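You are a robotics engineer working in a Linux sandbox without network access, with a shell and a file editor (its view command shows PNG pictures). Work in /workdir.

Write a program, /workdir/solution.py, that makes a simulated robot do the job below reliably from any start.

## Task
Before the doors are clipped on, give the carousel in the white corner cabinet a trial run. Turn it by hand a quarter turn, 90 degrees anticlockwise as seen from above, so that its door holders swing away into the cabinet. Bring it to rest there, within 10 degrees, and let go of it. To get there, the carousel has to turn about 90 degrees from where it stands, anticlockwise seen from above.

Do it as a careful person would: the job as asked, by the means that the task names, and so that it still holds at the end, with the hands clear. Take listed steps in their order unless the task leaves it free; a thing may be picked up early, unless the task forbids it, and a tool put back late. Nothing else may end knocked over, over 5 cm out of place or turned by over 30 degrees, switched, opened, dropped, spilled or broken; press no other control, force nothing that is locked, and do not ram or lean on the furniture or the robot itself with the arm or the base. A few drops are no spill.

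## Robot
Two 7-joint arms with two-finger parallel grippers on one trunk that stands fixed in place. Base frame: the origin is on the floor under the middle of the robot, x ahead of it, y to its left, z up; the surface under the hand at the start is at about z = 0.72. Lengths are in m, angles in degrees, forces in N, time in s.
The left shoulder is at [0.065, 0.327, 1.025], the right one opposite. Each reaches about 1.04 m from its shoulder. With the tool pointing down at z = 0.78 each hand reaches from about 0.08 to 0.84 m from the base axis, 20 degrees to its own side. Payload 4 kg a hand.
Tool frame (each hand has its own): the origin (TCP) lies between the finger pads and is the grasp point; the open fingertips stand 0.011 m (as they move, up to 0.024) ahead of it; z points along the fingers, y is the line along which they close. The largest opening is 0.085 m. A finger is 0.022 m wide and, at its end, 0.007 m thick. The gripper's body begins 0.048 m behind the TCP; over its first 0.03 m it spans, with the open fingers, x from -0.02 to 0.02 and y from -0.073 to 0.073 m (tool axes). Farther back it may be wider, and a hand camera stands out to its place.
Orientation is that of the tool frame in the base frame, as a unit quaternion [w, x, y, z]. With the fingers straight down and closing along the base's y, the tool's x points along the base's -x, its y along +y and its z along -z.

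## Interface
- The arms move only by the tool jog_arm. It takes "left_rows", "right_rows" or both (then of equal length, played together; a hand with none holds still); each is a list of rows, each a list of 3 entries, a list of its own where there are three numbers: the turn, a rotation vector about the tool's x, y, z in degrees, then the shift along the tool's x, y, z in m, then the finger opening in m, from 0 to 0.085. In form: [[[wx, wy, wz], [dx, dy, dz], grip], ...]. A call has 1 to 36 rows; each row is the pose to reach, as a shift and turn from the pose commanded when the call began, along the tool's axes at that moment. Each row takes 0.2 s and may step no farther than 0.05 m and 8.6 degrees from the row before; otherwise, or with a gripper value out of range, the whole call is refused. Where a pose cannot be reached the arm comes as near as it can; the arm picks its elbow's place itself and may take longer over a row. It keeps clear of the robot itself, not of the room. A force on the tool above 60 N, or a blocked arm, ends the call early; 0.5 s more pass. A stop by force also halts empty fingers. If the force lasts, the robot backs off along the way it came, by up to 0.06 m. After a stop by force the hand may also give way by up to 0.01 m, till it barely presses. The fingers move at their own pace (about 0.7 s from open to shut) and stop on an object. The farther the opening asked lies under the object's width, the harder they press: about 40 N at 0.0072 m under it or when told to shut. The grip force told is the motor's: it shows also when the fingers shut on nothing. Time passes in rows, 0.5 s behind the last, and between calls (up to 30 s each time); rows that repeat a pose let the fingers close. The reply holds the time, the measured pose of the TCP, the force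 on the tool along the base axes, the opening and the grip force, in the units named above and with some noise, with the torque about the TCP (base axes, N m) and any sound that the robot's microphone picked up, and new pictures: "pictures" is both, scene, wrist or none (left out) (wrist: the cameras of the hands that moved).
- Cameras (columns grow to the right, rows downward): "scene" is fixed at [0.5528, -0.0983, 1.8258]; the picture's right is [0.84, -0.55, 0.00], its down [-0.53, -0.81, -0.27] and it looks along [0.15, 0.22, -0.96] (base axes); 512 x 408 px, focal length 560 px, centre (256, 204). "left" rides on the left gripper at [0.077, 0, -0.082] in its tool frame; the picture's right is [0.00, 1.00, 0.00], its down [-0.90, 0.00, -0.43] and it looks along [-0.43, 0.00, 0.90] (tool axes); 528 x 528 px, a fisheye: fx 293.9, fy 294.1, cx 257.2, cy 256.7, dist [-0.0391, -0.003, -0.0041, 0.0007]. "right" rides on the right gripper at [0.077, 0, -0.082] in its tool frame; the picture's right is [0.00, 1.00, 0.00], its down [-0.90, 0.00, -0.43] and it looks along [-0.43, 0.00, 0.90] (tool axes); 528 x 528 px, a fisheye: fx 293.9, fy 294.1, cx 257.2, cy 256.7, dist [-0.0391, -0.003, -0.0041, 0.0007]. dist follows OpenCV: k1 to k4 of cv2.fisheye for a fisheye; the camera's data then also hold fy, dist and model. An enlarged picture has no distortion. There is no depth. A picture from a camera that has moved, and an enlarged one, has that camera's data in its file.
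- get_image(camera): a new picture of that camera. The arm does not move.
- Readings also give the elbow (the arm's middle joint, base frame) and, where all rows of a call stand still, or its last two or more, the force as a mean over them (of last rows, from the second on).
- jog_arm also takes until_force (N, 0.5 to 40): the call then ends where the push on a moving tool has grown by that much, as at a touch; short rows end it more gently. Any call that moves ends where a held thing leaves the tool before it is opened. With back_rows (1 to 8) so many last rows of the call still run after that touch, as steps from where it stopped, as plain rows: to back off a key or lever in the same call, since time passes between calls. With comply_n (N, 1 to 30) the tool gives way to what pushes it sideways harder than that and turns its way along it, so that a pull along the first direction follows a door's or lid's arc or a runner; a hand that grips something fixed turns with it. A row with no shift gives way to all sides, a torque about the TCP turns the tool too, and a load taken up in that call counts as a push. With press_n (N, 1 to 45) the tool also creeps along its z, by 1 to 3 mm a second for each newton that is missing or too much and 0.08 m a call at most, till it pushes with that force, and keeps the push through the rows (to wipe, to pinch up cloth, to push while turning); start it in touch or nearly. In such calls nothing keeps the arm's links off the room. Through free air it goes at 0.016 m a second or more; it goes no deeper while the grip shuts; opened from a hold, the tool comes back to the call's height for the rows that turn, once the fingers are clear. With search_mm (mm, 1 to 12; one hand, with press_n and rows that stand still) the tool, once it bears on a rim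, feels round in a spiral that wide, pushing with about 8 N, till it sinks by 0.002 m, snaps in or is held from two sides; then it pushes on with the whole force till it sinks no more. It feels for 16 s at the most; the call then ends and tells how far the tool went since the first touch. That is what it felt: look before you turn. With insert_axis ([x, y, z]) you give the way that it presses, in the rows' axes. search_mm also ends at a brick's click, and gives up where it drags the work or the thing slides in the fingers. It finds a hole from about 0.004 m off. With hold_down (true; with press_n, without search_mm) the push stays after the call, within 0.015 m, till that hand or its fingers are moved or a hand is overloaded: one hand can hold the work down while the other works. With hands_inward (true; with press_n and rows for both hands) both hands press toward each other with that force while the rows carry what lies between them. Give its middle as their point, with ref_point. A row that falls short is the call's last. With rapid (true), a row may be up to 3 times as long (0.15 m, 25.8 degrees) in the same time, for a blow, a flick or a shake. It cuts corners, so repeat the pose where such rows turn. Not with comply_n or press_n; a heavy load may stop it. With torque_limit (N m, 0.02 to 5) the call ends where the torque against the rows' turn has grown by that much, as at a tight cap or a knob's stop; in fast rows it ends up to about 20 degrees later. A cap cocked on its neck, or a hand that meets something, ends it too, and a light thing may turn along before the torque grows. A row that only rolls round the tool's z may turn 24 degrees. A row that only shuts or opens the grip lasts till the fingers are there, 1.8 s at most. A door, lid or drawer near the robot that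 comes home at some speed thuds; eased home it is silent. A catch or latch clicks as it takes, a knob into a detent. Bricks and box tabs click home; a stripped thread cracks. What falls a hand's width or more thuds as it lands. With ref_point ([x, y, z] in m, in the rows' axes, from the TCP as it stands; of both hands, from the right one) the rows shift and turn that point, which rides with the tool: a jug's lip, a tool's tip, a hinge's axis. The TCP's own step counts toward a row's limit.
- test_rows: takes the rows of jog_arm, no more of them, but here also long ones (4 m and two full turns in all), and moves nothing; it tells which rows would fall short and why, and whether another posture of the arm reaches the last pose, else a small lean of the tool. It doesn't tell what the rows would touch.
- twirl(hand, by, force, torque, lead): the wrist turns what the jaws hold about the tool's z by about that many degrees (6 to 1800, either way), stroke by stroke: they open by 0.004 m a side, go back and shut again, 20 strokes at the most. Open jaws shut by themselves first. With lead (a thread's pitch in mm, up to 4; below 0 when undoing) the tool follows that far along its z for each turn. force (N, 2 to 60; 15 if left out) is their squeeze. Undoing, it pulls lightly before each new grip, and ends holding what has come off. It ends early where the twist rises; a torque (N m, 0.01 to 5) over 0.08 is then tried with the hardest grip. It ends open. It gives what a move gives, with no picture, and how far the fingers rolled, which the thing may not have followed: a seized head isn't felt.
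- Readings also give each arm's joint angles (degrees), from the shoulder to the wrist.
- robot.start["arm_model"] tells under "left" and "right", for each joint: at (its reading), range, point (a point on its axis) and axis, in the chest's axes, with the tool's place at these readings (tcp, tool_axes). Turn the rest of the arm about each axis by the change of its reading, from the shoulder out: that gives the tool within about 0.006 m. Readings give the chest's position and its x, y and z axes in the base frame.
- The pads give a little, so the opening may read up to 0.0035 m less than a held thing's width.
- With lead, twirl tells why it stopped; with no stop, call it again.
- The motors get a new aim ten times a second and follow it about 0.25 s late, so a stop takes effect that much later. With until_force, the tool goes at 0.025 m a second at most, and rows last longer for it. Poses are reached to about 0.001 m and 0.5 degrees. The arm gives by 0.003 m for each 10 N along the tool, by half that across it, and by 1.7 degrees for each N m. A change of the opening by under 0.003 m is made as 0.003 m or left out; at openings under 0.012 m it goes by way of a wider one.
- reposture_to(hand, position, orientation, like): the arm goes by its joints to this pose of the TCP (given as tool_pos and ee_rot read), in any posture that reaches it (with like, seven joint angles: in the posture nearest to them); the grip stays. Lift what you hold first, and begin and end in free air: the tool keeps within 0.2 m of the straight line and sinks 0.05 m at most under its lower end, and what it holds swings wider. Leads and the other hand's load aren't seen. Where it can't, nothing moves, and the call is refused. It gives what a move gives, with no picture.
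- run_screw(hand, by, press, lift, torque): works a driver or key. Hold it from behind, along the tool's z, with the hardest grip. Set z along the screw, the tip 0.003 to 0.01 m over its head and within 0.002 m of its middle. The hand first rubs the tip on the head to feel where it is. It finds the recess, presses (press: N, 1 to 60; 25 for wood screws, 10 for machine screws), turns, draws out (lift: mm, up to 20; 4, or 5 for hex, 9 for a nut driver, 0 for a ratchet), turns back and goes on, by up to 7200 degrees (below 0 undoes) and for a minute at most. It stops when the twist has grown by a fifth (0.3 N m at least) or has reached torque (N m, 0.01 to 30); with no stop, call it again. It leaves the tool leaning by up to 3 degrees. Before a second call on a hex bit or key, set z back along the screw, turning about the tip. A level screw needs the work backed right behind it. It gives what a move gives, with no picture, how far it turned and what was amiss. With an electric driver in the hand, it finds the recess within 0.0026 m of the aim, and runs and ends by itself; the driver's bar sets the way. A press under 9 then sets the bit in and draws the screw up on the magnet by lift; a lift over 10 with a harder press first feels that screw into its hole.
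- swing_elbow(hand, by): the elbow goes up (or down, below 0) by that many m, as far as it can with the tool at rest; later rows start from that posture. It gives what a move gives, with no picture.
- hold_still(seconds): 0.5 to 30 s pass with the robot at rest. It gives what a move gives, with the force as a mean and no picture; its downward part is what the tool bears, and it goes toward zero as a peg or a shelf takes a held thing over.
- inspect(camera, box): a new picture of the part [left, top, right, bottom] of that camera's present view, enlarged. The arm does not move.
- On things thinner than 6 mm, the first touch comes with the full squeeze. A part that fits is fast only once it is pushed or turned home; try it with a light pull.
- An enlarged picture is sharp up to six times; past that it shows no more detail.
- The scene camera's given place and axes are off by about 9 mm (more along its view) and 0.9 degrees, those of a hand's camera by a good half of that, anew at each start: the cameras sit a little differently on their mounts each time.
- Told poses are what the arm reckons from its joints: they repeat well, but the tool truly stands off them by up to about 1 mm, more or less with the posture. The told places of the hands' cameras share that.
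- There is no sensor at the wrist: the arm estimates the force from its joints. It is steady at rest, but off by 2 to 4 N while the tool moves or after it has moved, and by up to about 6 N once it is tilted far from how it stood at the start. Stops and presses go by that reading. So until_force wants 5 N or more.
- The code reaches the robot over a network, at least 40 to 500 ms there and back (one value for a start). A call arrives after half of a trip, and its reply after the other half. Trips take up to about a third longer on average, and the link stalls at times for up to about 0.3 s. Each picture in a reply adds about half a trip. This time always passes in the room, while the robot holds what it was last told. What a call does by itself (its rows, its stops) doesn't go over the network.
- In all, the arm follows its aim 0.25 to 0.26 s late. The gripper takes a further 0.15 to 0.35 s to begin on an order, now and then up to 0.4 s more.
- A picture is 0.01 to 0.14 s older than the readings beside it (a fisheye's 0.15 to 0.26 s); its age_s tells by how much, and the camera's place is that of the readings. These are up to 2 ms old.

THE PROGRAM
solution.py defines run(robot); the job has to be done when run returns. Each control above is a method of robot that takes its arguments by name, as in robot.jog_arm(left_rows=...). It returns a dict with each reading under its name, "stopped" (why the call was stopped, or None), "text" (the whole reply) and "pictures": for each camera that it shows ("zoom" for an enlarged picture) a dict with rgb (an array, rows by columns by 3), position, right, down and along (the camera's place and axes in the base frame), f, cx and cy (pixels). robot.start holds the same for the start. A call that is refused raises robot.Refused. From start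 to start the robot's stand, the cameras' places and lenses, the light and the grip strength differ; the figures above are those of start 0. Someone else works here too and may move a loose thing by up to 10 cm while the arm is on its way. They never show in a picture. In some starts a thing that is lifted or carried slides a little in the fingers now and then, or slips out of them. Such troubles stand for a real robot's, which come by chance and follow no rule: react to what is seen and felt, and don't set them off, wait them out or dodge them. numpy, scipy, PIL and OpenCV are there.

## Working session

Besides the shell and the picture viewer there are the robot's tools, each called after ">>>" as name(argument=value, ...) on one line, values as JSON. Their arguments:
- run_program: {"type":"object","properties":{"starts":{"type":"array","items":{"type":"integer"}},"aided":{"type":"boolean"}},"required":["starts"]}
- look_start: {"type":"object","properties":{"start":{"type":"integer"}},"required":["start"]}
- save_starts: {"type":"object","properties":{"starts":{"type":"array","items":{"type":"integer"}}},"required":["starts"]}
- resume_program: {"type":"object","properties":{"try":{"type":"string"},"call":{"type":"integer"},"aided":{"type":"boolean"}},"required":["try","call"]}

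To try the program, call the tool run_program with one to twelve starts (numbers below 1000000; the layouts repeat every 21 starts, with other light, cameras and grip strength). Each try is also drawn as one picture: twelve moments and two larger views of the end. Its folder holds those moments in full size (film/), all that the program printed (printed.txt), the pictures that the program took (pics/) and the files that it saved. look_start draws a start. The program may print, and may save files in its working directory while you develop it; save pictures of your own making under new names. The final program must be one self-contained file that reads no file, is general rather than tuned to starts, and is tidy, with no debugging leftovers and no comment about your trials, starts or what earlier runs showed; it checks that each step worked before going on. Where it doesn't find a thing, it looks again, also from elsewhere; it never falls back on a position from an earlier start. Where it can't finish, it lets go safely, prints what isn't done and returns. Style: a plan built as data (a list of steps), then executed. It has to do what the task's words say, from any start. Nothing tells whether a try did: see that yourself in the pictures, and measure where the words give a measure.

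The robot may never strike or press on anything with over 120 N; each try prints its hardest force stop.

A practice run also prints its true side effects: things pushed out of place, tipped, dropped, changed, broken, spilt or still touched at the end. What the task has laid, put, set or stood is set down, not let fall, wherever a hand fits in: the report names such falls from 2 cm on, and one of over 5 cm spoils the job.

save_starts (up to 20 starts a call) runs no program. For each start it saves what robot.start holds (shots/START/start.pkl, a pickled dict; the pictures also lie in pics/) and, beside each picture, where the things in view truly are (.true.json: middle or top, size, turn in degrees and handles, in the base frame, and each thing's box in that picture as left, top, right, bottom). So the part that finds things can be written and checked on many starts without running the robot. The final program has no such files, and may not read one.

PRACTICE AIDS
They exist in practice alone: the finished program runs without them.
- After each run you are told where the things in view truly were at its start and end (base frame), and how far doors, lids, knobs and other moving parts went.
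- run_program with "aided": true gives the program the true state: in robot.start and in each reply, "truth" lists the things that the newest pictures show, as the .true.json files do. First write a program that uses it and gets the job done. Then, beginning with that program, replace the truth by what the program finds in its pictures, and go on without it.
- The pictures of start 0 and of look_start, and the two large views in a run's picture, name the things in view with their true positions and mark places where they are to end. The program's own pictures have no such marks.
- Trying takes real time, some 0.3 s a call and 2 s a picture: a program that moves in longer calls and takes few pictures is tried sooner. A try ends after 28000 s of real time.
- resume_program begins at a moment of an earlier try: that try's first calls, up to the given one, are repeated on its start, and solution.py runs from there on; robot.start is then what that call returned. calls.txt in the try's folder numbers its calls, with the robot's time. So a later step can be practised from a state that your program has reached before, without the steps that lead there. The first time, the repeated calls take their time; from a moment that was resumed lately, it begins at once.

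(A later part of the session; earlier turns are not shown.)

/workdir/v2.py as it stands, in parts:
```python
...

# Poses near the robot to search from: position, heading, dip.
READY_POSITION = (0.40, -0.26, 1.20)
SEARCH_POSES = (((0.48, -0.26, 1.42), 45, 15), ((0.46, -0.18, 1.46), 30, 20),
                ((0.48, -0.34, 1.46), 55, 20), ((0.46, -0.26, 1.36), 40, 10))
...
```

```bash
cd /workdir; python3 - <<'E'
s=open('v2.py').read()
a='''# Poses near the robot to search from: position, heading, dip.
READY_POSITION = (0.40, -0.26, 1.20)
'''
assert a in s
s=s.replace(a,'''# Near the robot: where the hand turns, and poses to search from (position, heading, dip).
READY_POSITION = (0.40, -0.26, 1.20)
''')
open('solution.py','w').write(s)
E
grep -n -i -E "truth|pickle|open\(|start [0-9]" solution.py; awk 'length>100' solution.py; sed -n '1,55p;320,460p' solution.py
```

```text
"""Turn the corner cabinet's carousel a quarter turn anticlockwise and let go of it.

The right hand's camera finds the dark arcs on the upper tray: their centre is the
carousel's axis, and the gap in them tells how far it has turned. The hand pinches the
tray's rim, leads it round the axis in strokes that fit into the cabinet's opening,
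stops before it lets go, and looks again after every stroke.

Lengths are in m. Angles are in degrees; a bearing counts anticlockwise from the base's x.
"""
from dataclasses import dataclass

import cv2
import numpy as np
from scipy.ndimage import gaussian_filter1d, maximum_filter1d, uniform_filter1d
from scipy.optimize import least_squares
from scipy.spatial.transform import Rotation

# The job.
QUARTER_TURN = 90.0
TOLERANCE = 10.0

# The build of the tray and the cabinet, about the carousel's axis.
ARC_PITCH = 0.035
ARC_RADII = 0.09 + ARC_PITCH * np.arange(9)
ARC_END = 50.0                  # the arcs end this far to each side of the notch's middle
RIM_END = 39.0                  # and the round part of the rim this far
RIM_RADIUS = 0.392
RIM_MIDDLE = 0.016              # above the tray's surface, halfway from underside to rail
RIM_HEIGHT = 0.058              # underside to top of rail, as the fingers read it
WING_HOLD = (-31.5, 0.3085)     # bearing from the notch and radius of a hold on its edge
WALL_EDGES = ((32.3, 0.432), (32.8, 0.450))  # bearing from the opening's middle, radius

# The hand's way of working.
OPEN, SHUT = 0.085, 0.0
STAND_OFF = 0.07                # behind a hold, where the approach begins
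RIM_WINDOW = (-19.0, 13.5)      # bearings from the opening's middle, clear of both walls
WING_WINDOW = (-4.0, 27.0)      # notch bearings at which its edge can be held
RIM_SKEW, WING_SKEW = 13.0, 44.5  # the tool points this far to the left of the axis
TOUCH_FORCE, JAM_FORCE = 10.0, 25.0

# Near the robot: where the hand turns, and poses to search from (position, heading, dip).
READY_POSITION = (0.40, -0.26, 1.20)
SEARCH_POSES = (((0.48, -0.26, 1.42), 45, 15), ((0.46, -0.18, 1.46), 30, 20),
                ((0.48, -0.34, 1.46), 55, 20), ((0.46, -0.26, 1.36), 40, 10))

# Viewpoints at the cabinet, each with its stand-ins: bearing from the opening's middle,
# radius, height above the tray, roll about the tool.
FRONT_VIEWS = ((0, 0.52, 0.24, 0), (4, 0.50, 0.20, 0), (-6, 0.54, 0.26, 0))
SIDE_VIEWS = ((-10, 0.54, 0.22, 0), (8, 0.54, 0.22, 0))
ROLLED_VIEWS = ((2, 0.54, 0.26, 90), (-4, 0.56, 0.28, 90))
PARKED = (0, 0.66, 0.22, 0)


class Trouble(Exception):
    """A step did not work."""
    def __init__(self, robot):
        self.robot = robot
        self.hand = Hand(robot)
        self.sightings = []
        self.mount = np.zeros(6)
        self.centre = None          # of the upper tray's surface
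        self.opening = None         # bearing of the middle of the cabinet's opening
        self.first_notch = None     # bearing of the tray's notch before it was touched
        self.notch = None           # and as last seen

    @property
    def turned(self):
        return wrap(self.notch - self.first_notch)

    def look(self):
        """Take a picture and bring the axis and the notch up to date. Tell if that worked."""
        view = View(self.robot.get_image(camera="right")["pictures"]["right"])
        found = sight_tray(view, self.mount)
        if found is None:
            return False
        sighting, centre = found
        centre, mount = fit_arcs(self.sightings + [sighting], centre, self.mount)
        notch = find_notch(view, centre, mount)
        if notch is None or not agrees(sighting, centre, mount):
            return False
        self.sightings.append(sighting)
        self.centre, self.mount, self.notch = centre, mount, notch
        return True

    def look_from(self, pose):
        self.hand.move(*pose)
        return self.look() or self.look()

    def viewpoint(self, offset, radius, height, roll):
        bearing = self.opening + offset
        return polar(self.centre, bearing, radius, height), aim(bearing + 180.0, 15.0, roll)

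    def measure(self, viewpoints=FRONT_VIEWS):
        if not any(self.look_from(self.viewpoint(*v)) for v in viewpoints):
            raise Trouble("the tray and its notch cannot be made out")

    def choose_hold(self, wanted):
        """A pose on the rim, and as much of the wanted turn as it allows between the walls.

        The round rim is taken where it is in the opening, else the notch's left edge.
        """
        offsets = np.arange(RIM_WINDOW[0], RIM_WINDOW[1] + 0.1, 0.5)
        offsets = offsets[np.abs(wrap(self.opening + offsets - self.notch)) >= RIM_END]
        sweeps = np.clip(offsets + wanted, *RIM_WINDOW) - offsets
        notch = wrap(self.notch - self.opening)
        if np.any(np.abs(sweeps) > 1.0):
            off_middle = np.abs(offsets + sweeps / 2 - np.mean(RIM_WINDOW))
            best = np.argmax(np.abs(sweeps) - 0.1 * off_middle)
            bearing, radius, skew = self.opening + offsets[best], RIM_RADIUS, RIM_SKEW
            sweep = sweeps[best]
        elif WING_WINDOW[0] <= notch <= WING_WINDOW[1]:
            bearing, radius, skew = self.notch + WING_HOLD[0], WING_HOLD[1], WING_SKEW
            sweep = np.clip(notch + wanted, *WING_WINDOW) - notch
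        else:
            raise Trouble("no part of the rim can be held clear of the walls")
        position = polar(self.centre, bearing, radius, RIM_MIDDLE)
        return (position, aim(bearing + 180.0 + skew, roll=90.0)), sweep

    def get_ready(self):
        """Draw the hand toward the shoulder and turn its camera to the front."""
        self.hand.move(np.array(READY_POSITION), aim(60.0, 90.0))

    def find_carousel(self):
        for position, heading, dip in SEARCH_POSES:
            if self.look_from((np.array(position), aim(heading, dip))):
                self.opening = find_opening(self.sightings[-1].view, self.centre, self.mount)
                if self.opening is not None:
                    return
        raise Trouble("the carousel and the cabinet's opening are not in sight")

    def survey(self):
        """Look from several sides, which tells the camera's error from the tray's place."""
        for viewpoints in (SIDE_VIEWS, ROLLED_VIEWS, FRONT_VIEWS):
            self.measure(viewpoints)
        self.first_notch = self.notch

    def turn_to(self, goal, within):
        """Make strokes until the camera shows the carousel at the goal."""
        for _ in range(4):
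            if abs(goal - self.turned) <= within:
                break
            hold, sweep = self.choose_hold(goal - self.turned)
            try:
                self.hand.take_hold(*hold)
                self.hand.swing(self.centre, sweep)
            except Trouble as trouble:
                print(f"A stroke ended early: {trouble}.")
            self.hand.let_go()
            self.measure()
            print(f"The carousel stands at {self.turned:.1f} degrees.")
        if abs(goal - self.turned) > within:
            raise Trouble("the carousel does not follow the hand")

    def confirm_rest(self, goal, within):
        """See that the carousel, left alone, stays at the goal."""
        for _ in range(3):
            before = self.turned
            self.robot.hold_still(seconds=2.0)
            self.measure()
            if abs(self.turned - before) <= 1.0 and abs(goal - self.turned) <= within:
                return
            self.turn_to(goal, within)
        raise Trouble("the carousel does not stay at rest")

    def withdraw(self):
        self.hand.move(*self.viewpoint(*PARKED))


PLAN = [
    ("get the hand ready", Job.get_ready, {}),
    ("find the carousel", Job.find_carousel, {}),
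    ("measure its axis and where it stands", Job.survey, {}),
    ("draw its rim into the opening", Job.turn_to, {"goal": 26.0, "within": 5.0}),
    ("turn it on by the rim", Job.turn_to, {"goal": 58.0, "within": 8.0}),
    ("complete the quarter turn", Job.turn_to, {"goal": QUARTER_TURN, "within": TOLERANCE / 3}),
    ("see that it rests there", Job.confirm_rest, {"goal": QUARTER_TURN, "within": TOLERANCE / 2}),
    ("take the hand away", Job.withdraw, {}),
]


def run(robot):
    job = Job(robot)
    for index, (name, step, arguments) in enumerate(PLAN):
        try:
            step(job, **arguments)
        except (Trouble, robot.Refused) as trouble:
            print(f"Could not {name}: {trouble}.")
            try:
                job.hand.let_go()
            except (Trouble, robot.Refused) as further:
                print(f"The hand is not clear of the tray: {further}.")
            print("Not done: " + "; ".join(entry[0] for entry in PLAN[index:]) + ".")
            return
    print(f"Done: the carousel rests {job.turned:.1f} degrees anticlockwise of where it stood.")
```

>>> run_program(starts=[2100,2101,2102,2103,2104,2105,2106,2107,2108,2109,2110,2111])

```text
start 2100: the program ran to its end; ended at 118 s after 37 calls; force stops 0; side effects: none; picture: runs/009_start2100/film.png
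truly, at the start (base frame, m): carousel middle [1.01, 0.163, 0.882], turned to 0.0 degrees (shut 0.0, open 360.0); screwdriver forward button middle [0.554, -0.17, 0.763], slid to -0.0 (shut 0.0, open 0.003); screwdriver reverse button middle [0.557, -0.192, 0.763], slid to -0.0 (shut 0.0, open 0.003); screwdriver bit holder middle [0.547, -0.12, 0.741], turned to 0.0 degrees (shut 0.0, open 360.0); cordless screwdriver middle [0.56, -0.214, 0.741], turned 8.0 degrees; screwdriver battery middle [0.571, -0.29, 0.741], turned 8.0 degrees
truly, at the end (base frame, m): carousel middle [0.967, 0.16, 0.882], turned to 89.7 degrees (shut 0.0, open 360.0)
truly, parts that move: carousel turns from 0 (shut) to 360 (open) degrees: 0 at the start, 0 to 89.7 on the way, 89.7 at the end; screwdriver forward button slides from 0 (shut) to 3 (open) mm: -0 at the start, -0 to -0 on the way, -0 at the end; screwdriver reverse button slides from 0 (shut) to 3 (open) mm: -0 at the start, -0 to -0 on the way, -0 at the end; screwdriver bit holder turns from 0 (shut) to 360 (open) degrees: 0 at the start, 0 to 0 on the way, 0 at the end; upper left door holder turns from 0 (shut) to 19 (open) degrees: -0 at the start, -0 to 18 on the way, 18 at the end; upper right door holder turns from 0 (shut) to 19 (open) degrees: -0 at the start, -0 to 18 on the way, 18 at the end; tray clamp lever turns from 0 (shut) to 70 (open) degrees: 0 at the start, 0 to 0 on the way, 0 at the end; upper carousel tray slides from 0 (shut) to 120 (open) mm: -0 at the start, -0 to -0 on the way, -0 at the end
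The carousel stands at 26.0 degrees.
The carousel stands at 57.8 degrees.
The carousel stands at 90.0 degrees.
Done: the carousel rests 90.0 degrees anticlockwise of where it stood.

start 2101: the program ran to its end; ended at 140 s after 37 calls; force stops 0; side effects: none; picture: runs/009_start2101/film.png
truly, at the start (base frame, m): carousel middle [1.01, 0.263, 0.882], turned to 0.0 degrees (shut 0.0, open 360.0)
truly, at the end (base frame, m): carousel middle [0.967, 0.26, 0.882], turned to 89.5 degrees (shut 0.0, open 360.0)
truly, parts that move: carousel turns from 0 (shut) to 360 (open) degrees: 0 at the start, 0 to 89.6 on the way, 89.5 at the end; upper left door holder turns from 0 (shut) to 19 (open) degrees: -0 at the start, -0 to 18 on the way, 18 at the end; upper right door holder turns from 0 (shut) to 19 (open) degrees: -0 at the start, -0 to 18 on the way, 18 at the end; tray clamp lever turns from 0 (shut) to 70 (open) degrees: 0 at the start, 0 to 0 on the way, 0 at the end; upper carousel tray slides from 0 (shut) to 120 (open) mm: -0 at the start, -0 to -0 on the way, -0 at the end
The carousel stands at 26.2 degrees.
The carousel stands at 58.0 degrees.
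The carousel stands at 89.8 degrees.
Done: the carousel rests 89.8 degrees anticlockwise of where it stood.

start 2102: the program ran to its end; ended at 123 s after 37 calls; force stops 0; side effects: none; picture: runs/009_start2102/film.png
truly, at the start (base frame, m): carousel middle [1.01, 0.213, 0.882], turned to 0.0 degrees (shut 0.0, open 360.0); screwdriver forward button middle [0.554, -0.12, 0.763], slid to -0.0 (shut 0.0, open 0.003); screwdriver reverse button middle [0.557, -0.142, 0.763], slid to -0.0 (shut 0.0, open 0.003); cordless screwdriver middle [0.56, -0.164, 0.741], turned 8.0 degrees; screwdriver bit holder middle [0.547, -0.07, 0.741], turned to 0.0 degrees (shut 0.0, open 360.0); screwdriver battery middle [0.571, -0.24, 0.741], turned 8.0 degrees
truly, at the end (base frame, m): carousel middle [0.967, 0.21, 0.882], turned to 89.6 degrees (shut 0.0, open 360.0)
truly, parts that move: carousel turns from 0 (shut) to 360 (open) degrees: 0 at the start, 0 to 89.6 on the way, 89.6 at the end; screwdriver forward button slides from 0 (shut) to 3 (open) mm: -0 at the start, -0 to -0 on the way, -0 at the end; screwdriver reverse button slides from 0 (shut) to 3 (open) mm: -0 at the start, -0 to -0 on the way, -0 at the end; screwdriver bit holder turns from 0 (shut) to 360 (open) degrees: 0 at the start, 0 to 0 on the way, 0 at the end; upper left door holder turns from 0 (shut) to 19 (open) degrees: -0 at the start, -0 to 18 on the way, 18 at the end; upper right door holder turns from 0 (shut) to 19 (open) degrees: -0 at the start, -0 to 18 on the way, 18 at the end; tray clamp lever turns from 0 (shut) to 70 (open) degrees: 0 at the start, 0 to 0 on the way, 0 at the end; upper carousel tray slides from 0 (shut) to 120 (open) mm: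 -0 at the start, -0 to -0 on the way, -0 at the end
The carousel stands at 26.0 degrees.
The carousel stands at 58.0 degrees.
The carousel stands at 89.8 degrees.
Done: the carousel rests 90.0 degrees anticlockwise of where it stood.

start 2103: the program ran to its end; ended at 125 s after 37 calls; force stops 0; side effects: none; picture: runs/009_start2103/film.png
truly, at the start (base frame, m): carousel middle [1.01, 0.163, 0.882], turned to 0.0 degrees (shut 0.0, open 360.0); screwdriver forward button middle [0.554, -0.17, 0.763], slid to -0.0 (shut 0.0, open 0.003)
truly, at the end (base frame, m): carousel middle [0.967, 0.16, 0.882], turned to 89.8 degrees (shut 0.0, open 360.0)
truly, parts that move: carousel turns from 0 (shut) to 360 (open) degrees: 0 at the start, 0 to 89.8 on the way, 89.8 at the end; screwdriver forward button slides from 0 (shut) to 3 (open) mm: -0 at the start, -0 to -0 on the way, -0 at the end; upper left door holder turns from 0 (shut) to 19 (open) degrees: -0 at the start, -0 to 18 on the way, 18 at the end; upper right door holder turns from 0 (shut) to 19 (open) degrees: -0 at the start, -0 to 18 on the way, 18 at the end; tray clamp lever turns from 0 (shut) to 70 (open) degrees: 0 at the start, 0 to 0 on the way, 0 at the end; upper carousel tray slides from 0 (shut) to 120 (open) mm: -0 at the start, -0 to -0 on the way, -0 at the end
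The carousel stands at 26.0 degrees.
The carousel stands at 57.8 degrees.
The carousel stands at 90.0 degrees.
Done: the carousel rests 90.0 degrees anticlockwise of where it stood.

start 2104: the program ran to its end; ended at 120 s after 37 calls; force stops 0; side effects: none; picture: runs/009_start2104/film.png
truly, at the start (base frame, m): carousel middle [1.01, 0.263, 0.882], turned to 0.0 degrees (shut 0.0, open 360.0); screwdriver reverse button middle [0.557, -0.092, 0.763], slid to -0.0 (shut 0.0, open 0.003); screwdriver forward button middle [0.554, -0.07, 0.763], slid to -0.0 (shut 0.0, open 0.003); cordless screwdriver middle [0.56, -0.114, 0.741], turned 8.0 degrees; screwdriver bit holder middle [0.547, -0.02, 0.741], turned to 0.0 degrees (shut 0.0, open 360.0); screwdriver battery middle [0.571, -0.19, 0.741], turned 8.0 degrees; sponge middle [0.35, 0.24, 0.736]
truly, at the end (base frame, m): carousel middle [0.967, 0.26, 0.882], turned to 89.8 degrees (shut 0.0, open 360.0); sponge middle [0.35, 0.24, 0.736]
truly, parts that move: carousel turns from 0 (shut) to 360 (open) degrees: 0 at the start, 0 to 89.8 on the way, 89.8 at the end; screwdriver reverse button slides from 0 (shut) to 3 (open) mm: -0 at the start, -0 to -0 on the way, -0 at the end; screwdriver forward button slides from 0 (shut) to 3 (open) mm: -0 at the start, -0 to -0 on the way, -0 at the end; screwdriver bit holder turns from 0 (shut) to 360 (open) degrees: 0 at the start, 0 to 0 on the way, 0 at the end; upper left door holder turns from 0 (shut) to 19 (open) degrees: -0 at the start, -0 to 18 on the way, 18 at the end; upper right door holder turns from 0 (shut) to 19 (open) degrees: -0 at the start, -0 to 18 on the way, 18 at the end; tray clamp lever turns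 from 0 (shut) to 70 (open) degrees: 0 at the start, 0 to 0 on the way, 0 at the end; upper carousel tray slides from 0 (shut) to 120 (open) mm: -0 at the start, -0 to -0 on the way, -0 at the end
The carousel stands at 25.8 degrees.
The carousel stands at 57.5 degrees.
The carousel stands at 89.8 degrees.
Done: the carousel rests 90.0 degrees anticlockwise of where it stood.

start 2105: the program ran to its end; ended at 119 s after 37 calls; force stops 0; side effects: none; picture: runs/009_start2105/film.png
truly, at the start (base frame, m): carousel middle [1.01, 0.213, 0.882], turned to 0.0 degrees (shut 0.0, open 360.0); screwdriver forward button middle [0.554, -0.12, 0.763], slid to -0.0 (shut 0.0, open 0.003); screwdriver reverse button middle [0.557, -0.142, 0.763], slid to -0.0 (shut 0.0, open 0.003); screwdriver bit holder middle [0.547, -0.07, 0.741], turned to 0.0 degrees (shut 0.0, open 360.0); cordless screwdriver middle [0.56, -0.164, 0.741], turned 8.0 degrees
truly, at the end (base frame, m): carousel middle [0.967, 0.21, 0.882], turned to 89.7 degrees (shut 0.0, open 360.0)
truly, parts that move: carousel turns from 0 (shut) to 360 (open) degrees: 0 at the start, 0 to 89.7 on the way, 89.7 at the end; screwdriver forward button slides from 0 (shut) to 3 (open) mm: -0 at the start, -0 to -0 on the way, -0 at the end; screwdriver reverse button slides from 0 (shut) to 3 (open) mm: -0 at the start, -0 to -0 on the way, -0 at the end; screwdriver bit holder turns from 0 (shut) to 360 (open) degrees: 0 at the start, 0 to 0 on the way, 0 at the end; upper left door holder turns from 0 (shut) to 19 (open) degrees: -0 at the start, -0 to 18 on the way, 18 at the end; upper right door holder turns from 0 (shut) to 19 (open) degrees: -0 at the start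, -0 to 18 on the way, 18 at the end; tray clamp lever turns from 0 (shut) to 70 (open) degrees: 0 at the start, 0 to 0 on the way, 0 at the end; upper carousel tray slides from 0 (shut) to 120 (open) mm: -0 at the start, -0 to -0 on the way, -0 at the end
The carousel stands at 25.8 degrees.
The carousel stands at 57.8 degrees.
The carousel stands at 89.8 degrees.
Done: the carousel rests 89.8 degrees anticlockwise of where it stood.

start 2106: the program ran to its end; ended at 126 s after 37 calls; force stops 0; side effects: none; picture: runs/009_start2106/film.png
truly, at the start (base frame, m): carousel middle [1.01, 0.163, 0.882], turned to 0.0 degrees (shut 0.0, open 360.0); screwdriver forward button middle [0.554, -0.17, 0.763], slid to -0.0 (shut 0.0, open 0.003)
truly, at the end (base frame, m): carousel middle [0.967, 0.16, 0.882], turned to 90.0 degrees (shut 0.0, open 360.0)
truly, parts that move: carousel turns from 0 (shut) to 360 (open) degrees: 0 at the start, 0 to 90 on the way, 90 at the end; screwdriver forward button slides from 0 (shut) to 3 (open) mm: -0 at the start, -0 to -0 on the way, -0 at the end; upper left door holder turns from 0 (shut) to 19 (open) degrees: -0 at the start, -0 to 18 on the way, 18 at the end; upper right door holder turns from 0 (shut) to 19 (open) degrees: -0 at the start, -0 to 18 on the way, 18 at the end; tray clamp lever turns from 0 (shut) to 70 (open) degrees: 0 at the start, 0 to 0 on the way, 0 at the end; upper carousel tray slides from 0 (shut) to 120 (open) mm: -0 at the start, -0 to -0 on the way, -0 at the end
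The carousel stands at 26.0 degrees.
The carousel stands at 58.0 degrees.
The carousel stands at 90.2 degrees.
Done: the carousel rests 90.2 degrees anticlockwise of where it stood.

start 2107: the program ran to its end; ended at 131 s after 37 calls; force stops 0; side effects: none; picture: runs/009_start2107/film.png
truly, at the start (base frame, m): carousel middle [1.01, 0.263, 0.882], turned to 0.0 degrees (shut 0.0, open 360.0); screwdriver reverse button middle [0.557, -0.092, 0.763], slid to -0.0 (shut 0.0, open 0.003); screwdriver forward button middle [0.554, -0.07, 0.763], slid to -0.0 (shut 0.0, open 0.003); cordless screwdriver middle [0.56, -0.114, 0.741], turned 8.0 degrees; screwdriver bit holder middle [0.547, -0.02, 0.741], turned to 0.0 degrees (shut 0.0, open 360.0); screwdriver battery middle [0.571, -0.19, 0.741], turned 8.0 degrees
truly, at the end (base frame, m): carousel middle [0.967, 0.261, 0.882], turned to 89.1 degrees (shut 0.0, open 360.0)
truly, parts that move: carousel turns from 0 (shut) to 360 (open) degrees: 0 at the start, 0 to 89.2 on the way, 89.1 at the end; screwdriver reverse button slides from 0 (shut) to 3 (open) mm: -0 at the start, -0 to -0 on the way, -0 at the end; screwdriver forward button slides from 0 (shut) to 3 (open) mm: -0 at the start, -0 to -0 on the way, -0 at the end; screwdriver bit holder turns from 0 (shut) to 360 (open) degrees: 0 at the start, 0 to 0 on the way, 0 at the end; upper left door holder turns from 0 (shut) to 19 (open) degrees: -0 at the start, -0 to 18 on the way, 18 at the end; upper right door holder turns from 0 (shut) to 19 (open) degrees: -0 at the start, -0 to 18 on the way, 18 at the end; tray clamp lever turns from 0 (shut) to 70 (open) degrees: 0 at the start, 0 to 0 on the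 way, 0 at the end; upper carousel tray slides from 0 (shut) to 120 (open) mm: -0 at the start, -0 to -0 on the way, -0 at the end
The carousel stands at 25.5 degrees.
The carousel stands at 57.2 degrees.
The carousel stands at 89.0 degrees.
Done: the carousel rests 89.0 degrees anticlockwise of where it stood.

start 2108: the program ran to its end; ended at 120 s after 37 calls; force stops 0; side effects: none; picture: runs/009_start2108/film.png
truly, at the start (base frame, m): carousel middle [1.01, 0.213, 0.882], turned to 0.0 degrees (shut 0.0, open 360.0); screwdriver forward button middle [0.554, -0.12, 0.763], slid to -0.0 (shut 0.0, open 0.003); screwdriver reverse button middle [0.557, -0.142, 0.763], slid to -0.0 (shut 0.0, open 0.003); screwdriver bit holder middle [0.547, -0.07, 0.741], turned to 0.0 degrees (shut 0.0, open 360.0); cordless screwdriver middle [0.56, -0.164, 0.741], turned 8.0 degrees; screwdriver battery middle [0.571, -0.24, 0.741], turned 8.0 degrees
truly, at the end (base frame, m): carousel middle [0.967, 0.21, 0.882], turned to 90.0 degrees (shut 0.0, open 360.0)
truly, parts that move: carousel turns from 0 (shut) to 360 (open) degrees: 0 at the start, 0 to 90 on the way, 90 at the end; screwdriver forward button slides from 0 (shut) to 3 (open) mm: -0 at the start, -0 to -0 on the way, -0 at the end; screwdriver reverse button slides from 0 (shut) to 3 (open) mm: -0 at the start, -0 to -0 on the way, -0 at the end; screwdriver bit holder turns from 0 (shut) to 360 (open) degrees: 0 at the start, 0 to 0 on the way, 0 at the end; upper left door holder turns from 0 (shut) to 19 (open) degrees: -0 at the start, -0 to 18 on the way, 18 at the end; upper right door holder turns from 0 (shut) to 19 (open) degrees: -0 at the start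, -0 to 18 on the way, 18 at the end; tray clamp lever turns from 0 (shut) to 70 (open) degrees: 0 at the start, 0 to 0 on the way, 0 at the end; upper carousel tray slides from 0 (shut) to 120 (open) mm: -0 at the start, -0 to -0 on the way, -0 at the end
The carousel stands at 26.0 degrees.
The carousel stands at 58.0 degrees.
The carousel stands at 90.5 degrees.
Done: the carousel rests 90.2 degrees anticlockwise of where it stood.

start 2109: the program ran to its end; ended at 132 s after 37 calls; force stops 0; side effects: none; picture: runs/009_start2109/film.png
truly, at the start (base frame, m): carousel middle [1.01, 0.163, 0.882], turned to 0.0 degrees (shut 0.0, open 360.0); screwdriver forward button middle [0.554, -0.17, 0.763], slid to -0.0 (shut 0.0, open 0.003); screwdriver reverse button middle [0.557, -0.192, 0.763], slid to -0.0 (shut 0.0, open 0.003); screwdriver bit holder middle [0.547, -0.12, 0.741], turned to 0.0 degrees (shut 0.0, open 360.0); cordless screwdriver middle [0.56, -0.214, 0.741], turned 8.0 degrees; sponge middle [0.35, 0.14, 0.736]; screwdriver battery middle [0.571, -0.29, 0.741], turned 8.0 degrees
truly, at the end (base frame, m): carousel middle [0.967, 0.16, 0.882], turned to 89.7 degrees (shut 0.0, open 360.0); sponge middle [0.35, 0.14, 0.736]
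truly, parts that move: carousel turns from 0 (shut) to 360 (open) degrees: 0 at the start, 0 to 89.7 on the way, 89.7 at the end; screwdriver forward button slides from 0 (shut) to 3 (open) mm: -0 at the start, -0 to -0 on the way, -0 at the end; screwdriver reverse button slides from 0 (shut) to 3 (open) mm: -0 at the start, -0 to -0 on the way, -0 at the end; screwdriver bit holder turns from 0 (shut) to 360 (open) degrees: 0 at the start, 0 to 0 on the way, 0 at the end; upper left door holder turns from 0 (shut) to 19 (open) degrees: -0 at the start, -0 to 18 on the way, 18 at the end; upper right door holder turns from 0 (shut) to 19 (open) degrees: -0 at the start, -0 to 18 on the way, 18 at the end; tray clamp lever turns from 0 (shut) to 70 (open) degrees: 0 at the start, 0 to 0 on the way, 0 at the end; upper carousel tray slides from 0 (shut) to 120 (open) mm: -0 at the start, -0 to -0 on the way, -0 at the end
The carousel stands at 26.0 degrees.
The carousel stands at 57.8 degrees.
The carousel stands at 90.0 degrees.
Done: the carousel rests 90.0 degrees anticlockwise of where it stood.

start 2110: the program ran to its end; ended at 128 s after 37 calls; force stops 0; side effects: none; picture: runs/009_start2110/film.png
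truly, at the start (base frame, m): carousel middle [1.01, 0.263, 0.882], turned to 0.0 degrees (shut 0.0, open 360.0); sponge middle [0.35, 0.24, 0.736]
truly, at the end (base frame, m): carousel middle [0.967, 0.26, 0.882], turned to 90.0 degrees (shut 0.0, open 360.0); sponge middle [0.35, 0.24, 0.736]
truly, parts that move: carousel turns from 0 (shut) to 360 (open) degrees: 0 at the start, 0 to 90 on the way, 90 at the end; upper left door holder turns from 0 (shut) to 19 (open) degrees: -0 at the start, -0 to 18 on the way, 18 at the end; upper right door holder turns from 0 (shut) to 19 (open) degrees: -0 at the start, -0 to 18 on the way, 18 at the end; tray clamp lever turns from 0 (shut) to 70 (open) degrees: 0 at the start, 0 to 0 on the way, 0 at the end; upper carousel tray slides from 0 (shut) to 120 (open) mm: -0 at the start, -0 to -0 on the way, -0 at the end
The carousel stands at 26.2 degrees.
The carousel stands at 58.2 degrees.
The carousel stands at 90.2 degrees.
Done: the carousel rests 90.2 degrees anticlockwise of where it stood.

start 2111: the program ran to its end; ended at 120 s after 37 calls; force stops 0; side effects: none; picture: runs/009_start2111/film.png
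truly, at the start (base frame, m): carousel middle [1.01, 0.213, 0.882], turned to 0.0 degrees (shut 0.0, open 360.0)
truly, at the end (base frame, m): carousel middle [0.967, 0.21, 0.882], turned to 90.0 degrees (shut 0.0, open 360.0)
truly, parts that move: carousel turns from 0 (shut) to 360 (open) degrees: 0 at the start, 0 to 90 on the way, 90 at the end; upper left door holder turns from 0 (shut) to 19 (open) degrees: -0 at the start, -0 to 18 on the way, 18 at the end; upper right door holder turns from 0 (shut) to 19 (open) degrees: -0 at the start, -0 to 18 on the way, 18 at the end; tray clamp lever turns from 0 (shut) to 70 (open) degrees: 0 at the start, 0 to 0 on the way, 0 at the end; upper carousel tray slides from 0 (shut) to 120 (open) mm: -0 at the start, -0 to -0 on the way, -0 at the end
The carousel stands at 25.8 degrees.
The carousel stands at 58.2 degrees.
The carousel stands at 90.0 degrees.
Done: the carousel rests 90.2 degrees anticlockwise of where it stood.
```

View /workdir/runs/009_start2107/film.png

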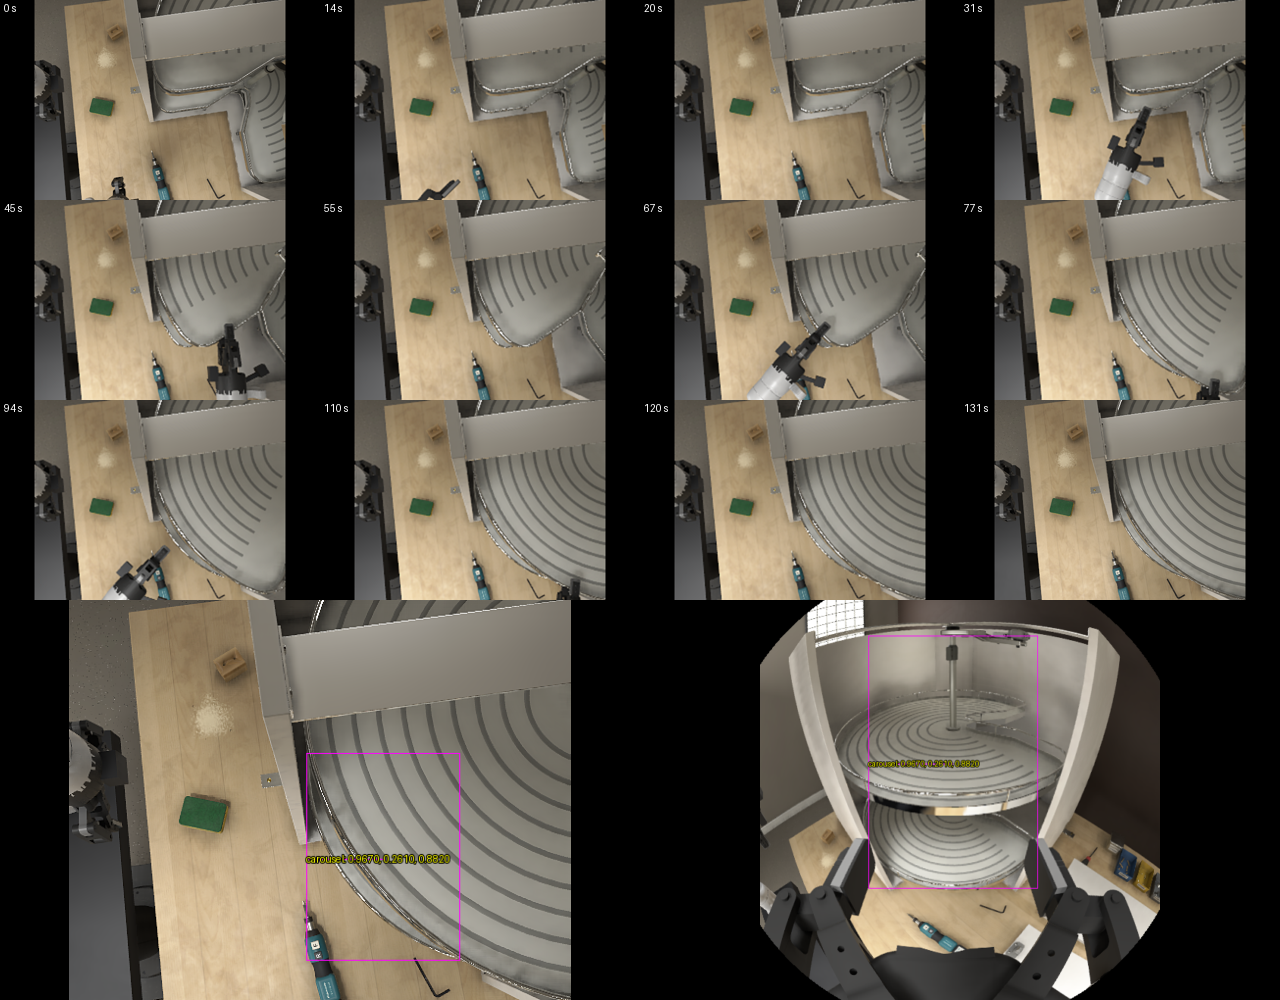

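```bash
cd /workdir; python3 replay.py runs/009_*; cmp solution.py runs/009_start2111/solution.py && echo same
```

```text
runs/009_start2100  open 225.0 (0.87, 0.39) centre [0.9905 0.1377 1.2002] -0.2 25.8 57.5 89.8 89.8 min [5.84e+02 8.50e-01 4.60e-01]
runs/009_start2101  open 224.6 (0.88, 0.24) centre [0.9911 0.2419 1.1991] -0.2 26.0 57.8 89.5 89.5 min [5.24e+02 8.10e-01 4.60e-01]
runs/009_start2102  open 225.0 (0.83, 0.35) centre [0.991  0.1895 1.2002] -0.2 25.8 57.8 89.5 89.8 min [5.44e+02 8.40e-01 3.80e-01]
runs/009_start2103  open 225.2 (0.85, 0.37) centre [0.9908 0.1386 1.1995] 0.0 26.0 57.8 90.0 90.0 min [5.77e+02 8.30e-01 4.60e-01]
runs/009_start2104  open 225.4 (0.84, 0.3) centre [0.9885 0.2373 1.2001] 0.0 25.8 57.5 89.8 90.0 min [5.19e+02 8.20e-01 3.90e-01]
runs/009_start2105  open 225.4 (0.91, 0.45) centre [0.9881 0.1893 1.1993] 0.0 25.8 57.8 89.8 89.8 min [5.57e+02 8.40e-01 4.20e-01]
runs/009_start2106  open 225.3 (0.7, 0.27) centre [0.9918 0.1399 1.1998] -0.2 25.8 57.8 90.0 90.0 min [5.83e+02 8.30e-01 4.90e-01]
runs/009_start2107  open 225.4 (0.81, 0.21) centre [0.9867 0.2368 1.1999] 0.0 25.5 57.2 89.0 89.0 min [5.33e+02 8.40e-01 4.60e-01]
runs/009_start2108  open 225.2 (0.81, 0.43) centre [0.9925 0.1915 1.1991] -0.2 25.8 57.8 90.2 90.0 min [5.33e+02 8.40e-01 4.10e-01]
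runs/009_start2109  open 224.9 (0.79, 0.4) centre [0.9883 0.1387 1.1991] -0.2 25.8 57.5 89.8 89.8 min [5.78e+02 8.50e-01 3.80e-01]
runs/009_start2110  open 225.4 (0.87, 0.24) centre [0.9919 0.2419 1.1996] -0.2 26.0 58.0 90.0 90.0 min [5.36e+02 8.30e-01 5.20e-01]
runs/009_start2111  open 225.0 (0.82, 0.39) centre [0.991  0.1906 1.1994] 0.0 25.8 58.2 90.0 90.2 min [5.54e+02 8.40e-01 4.20e-01]
same
```

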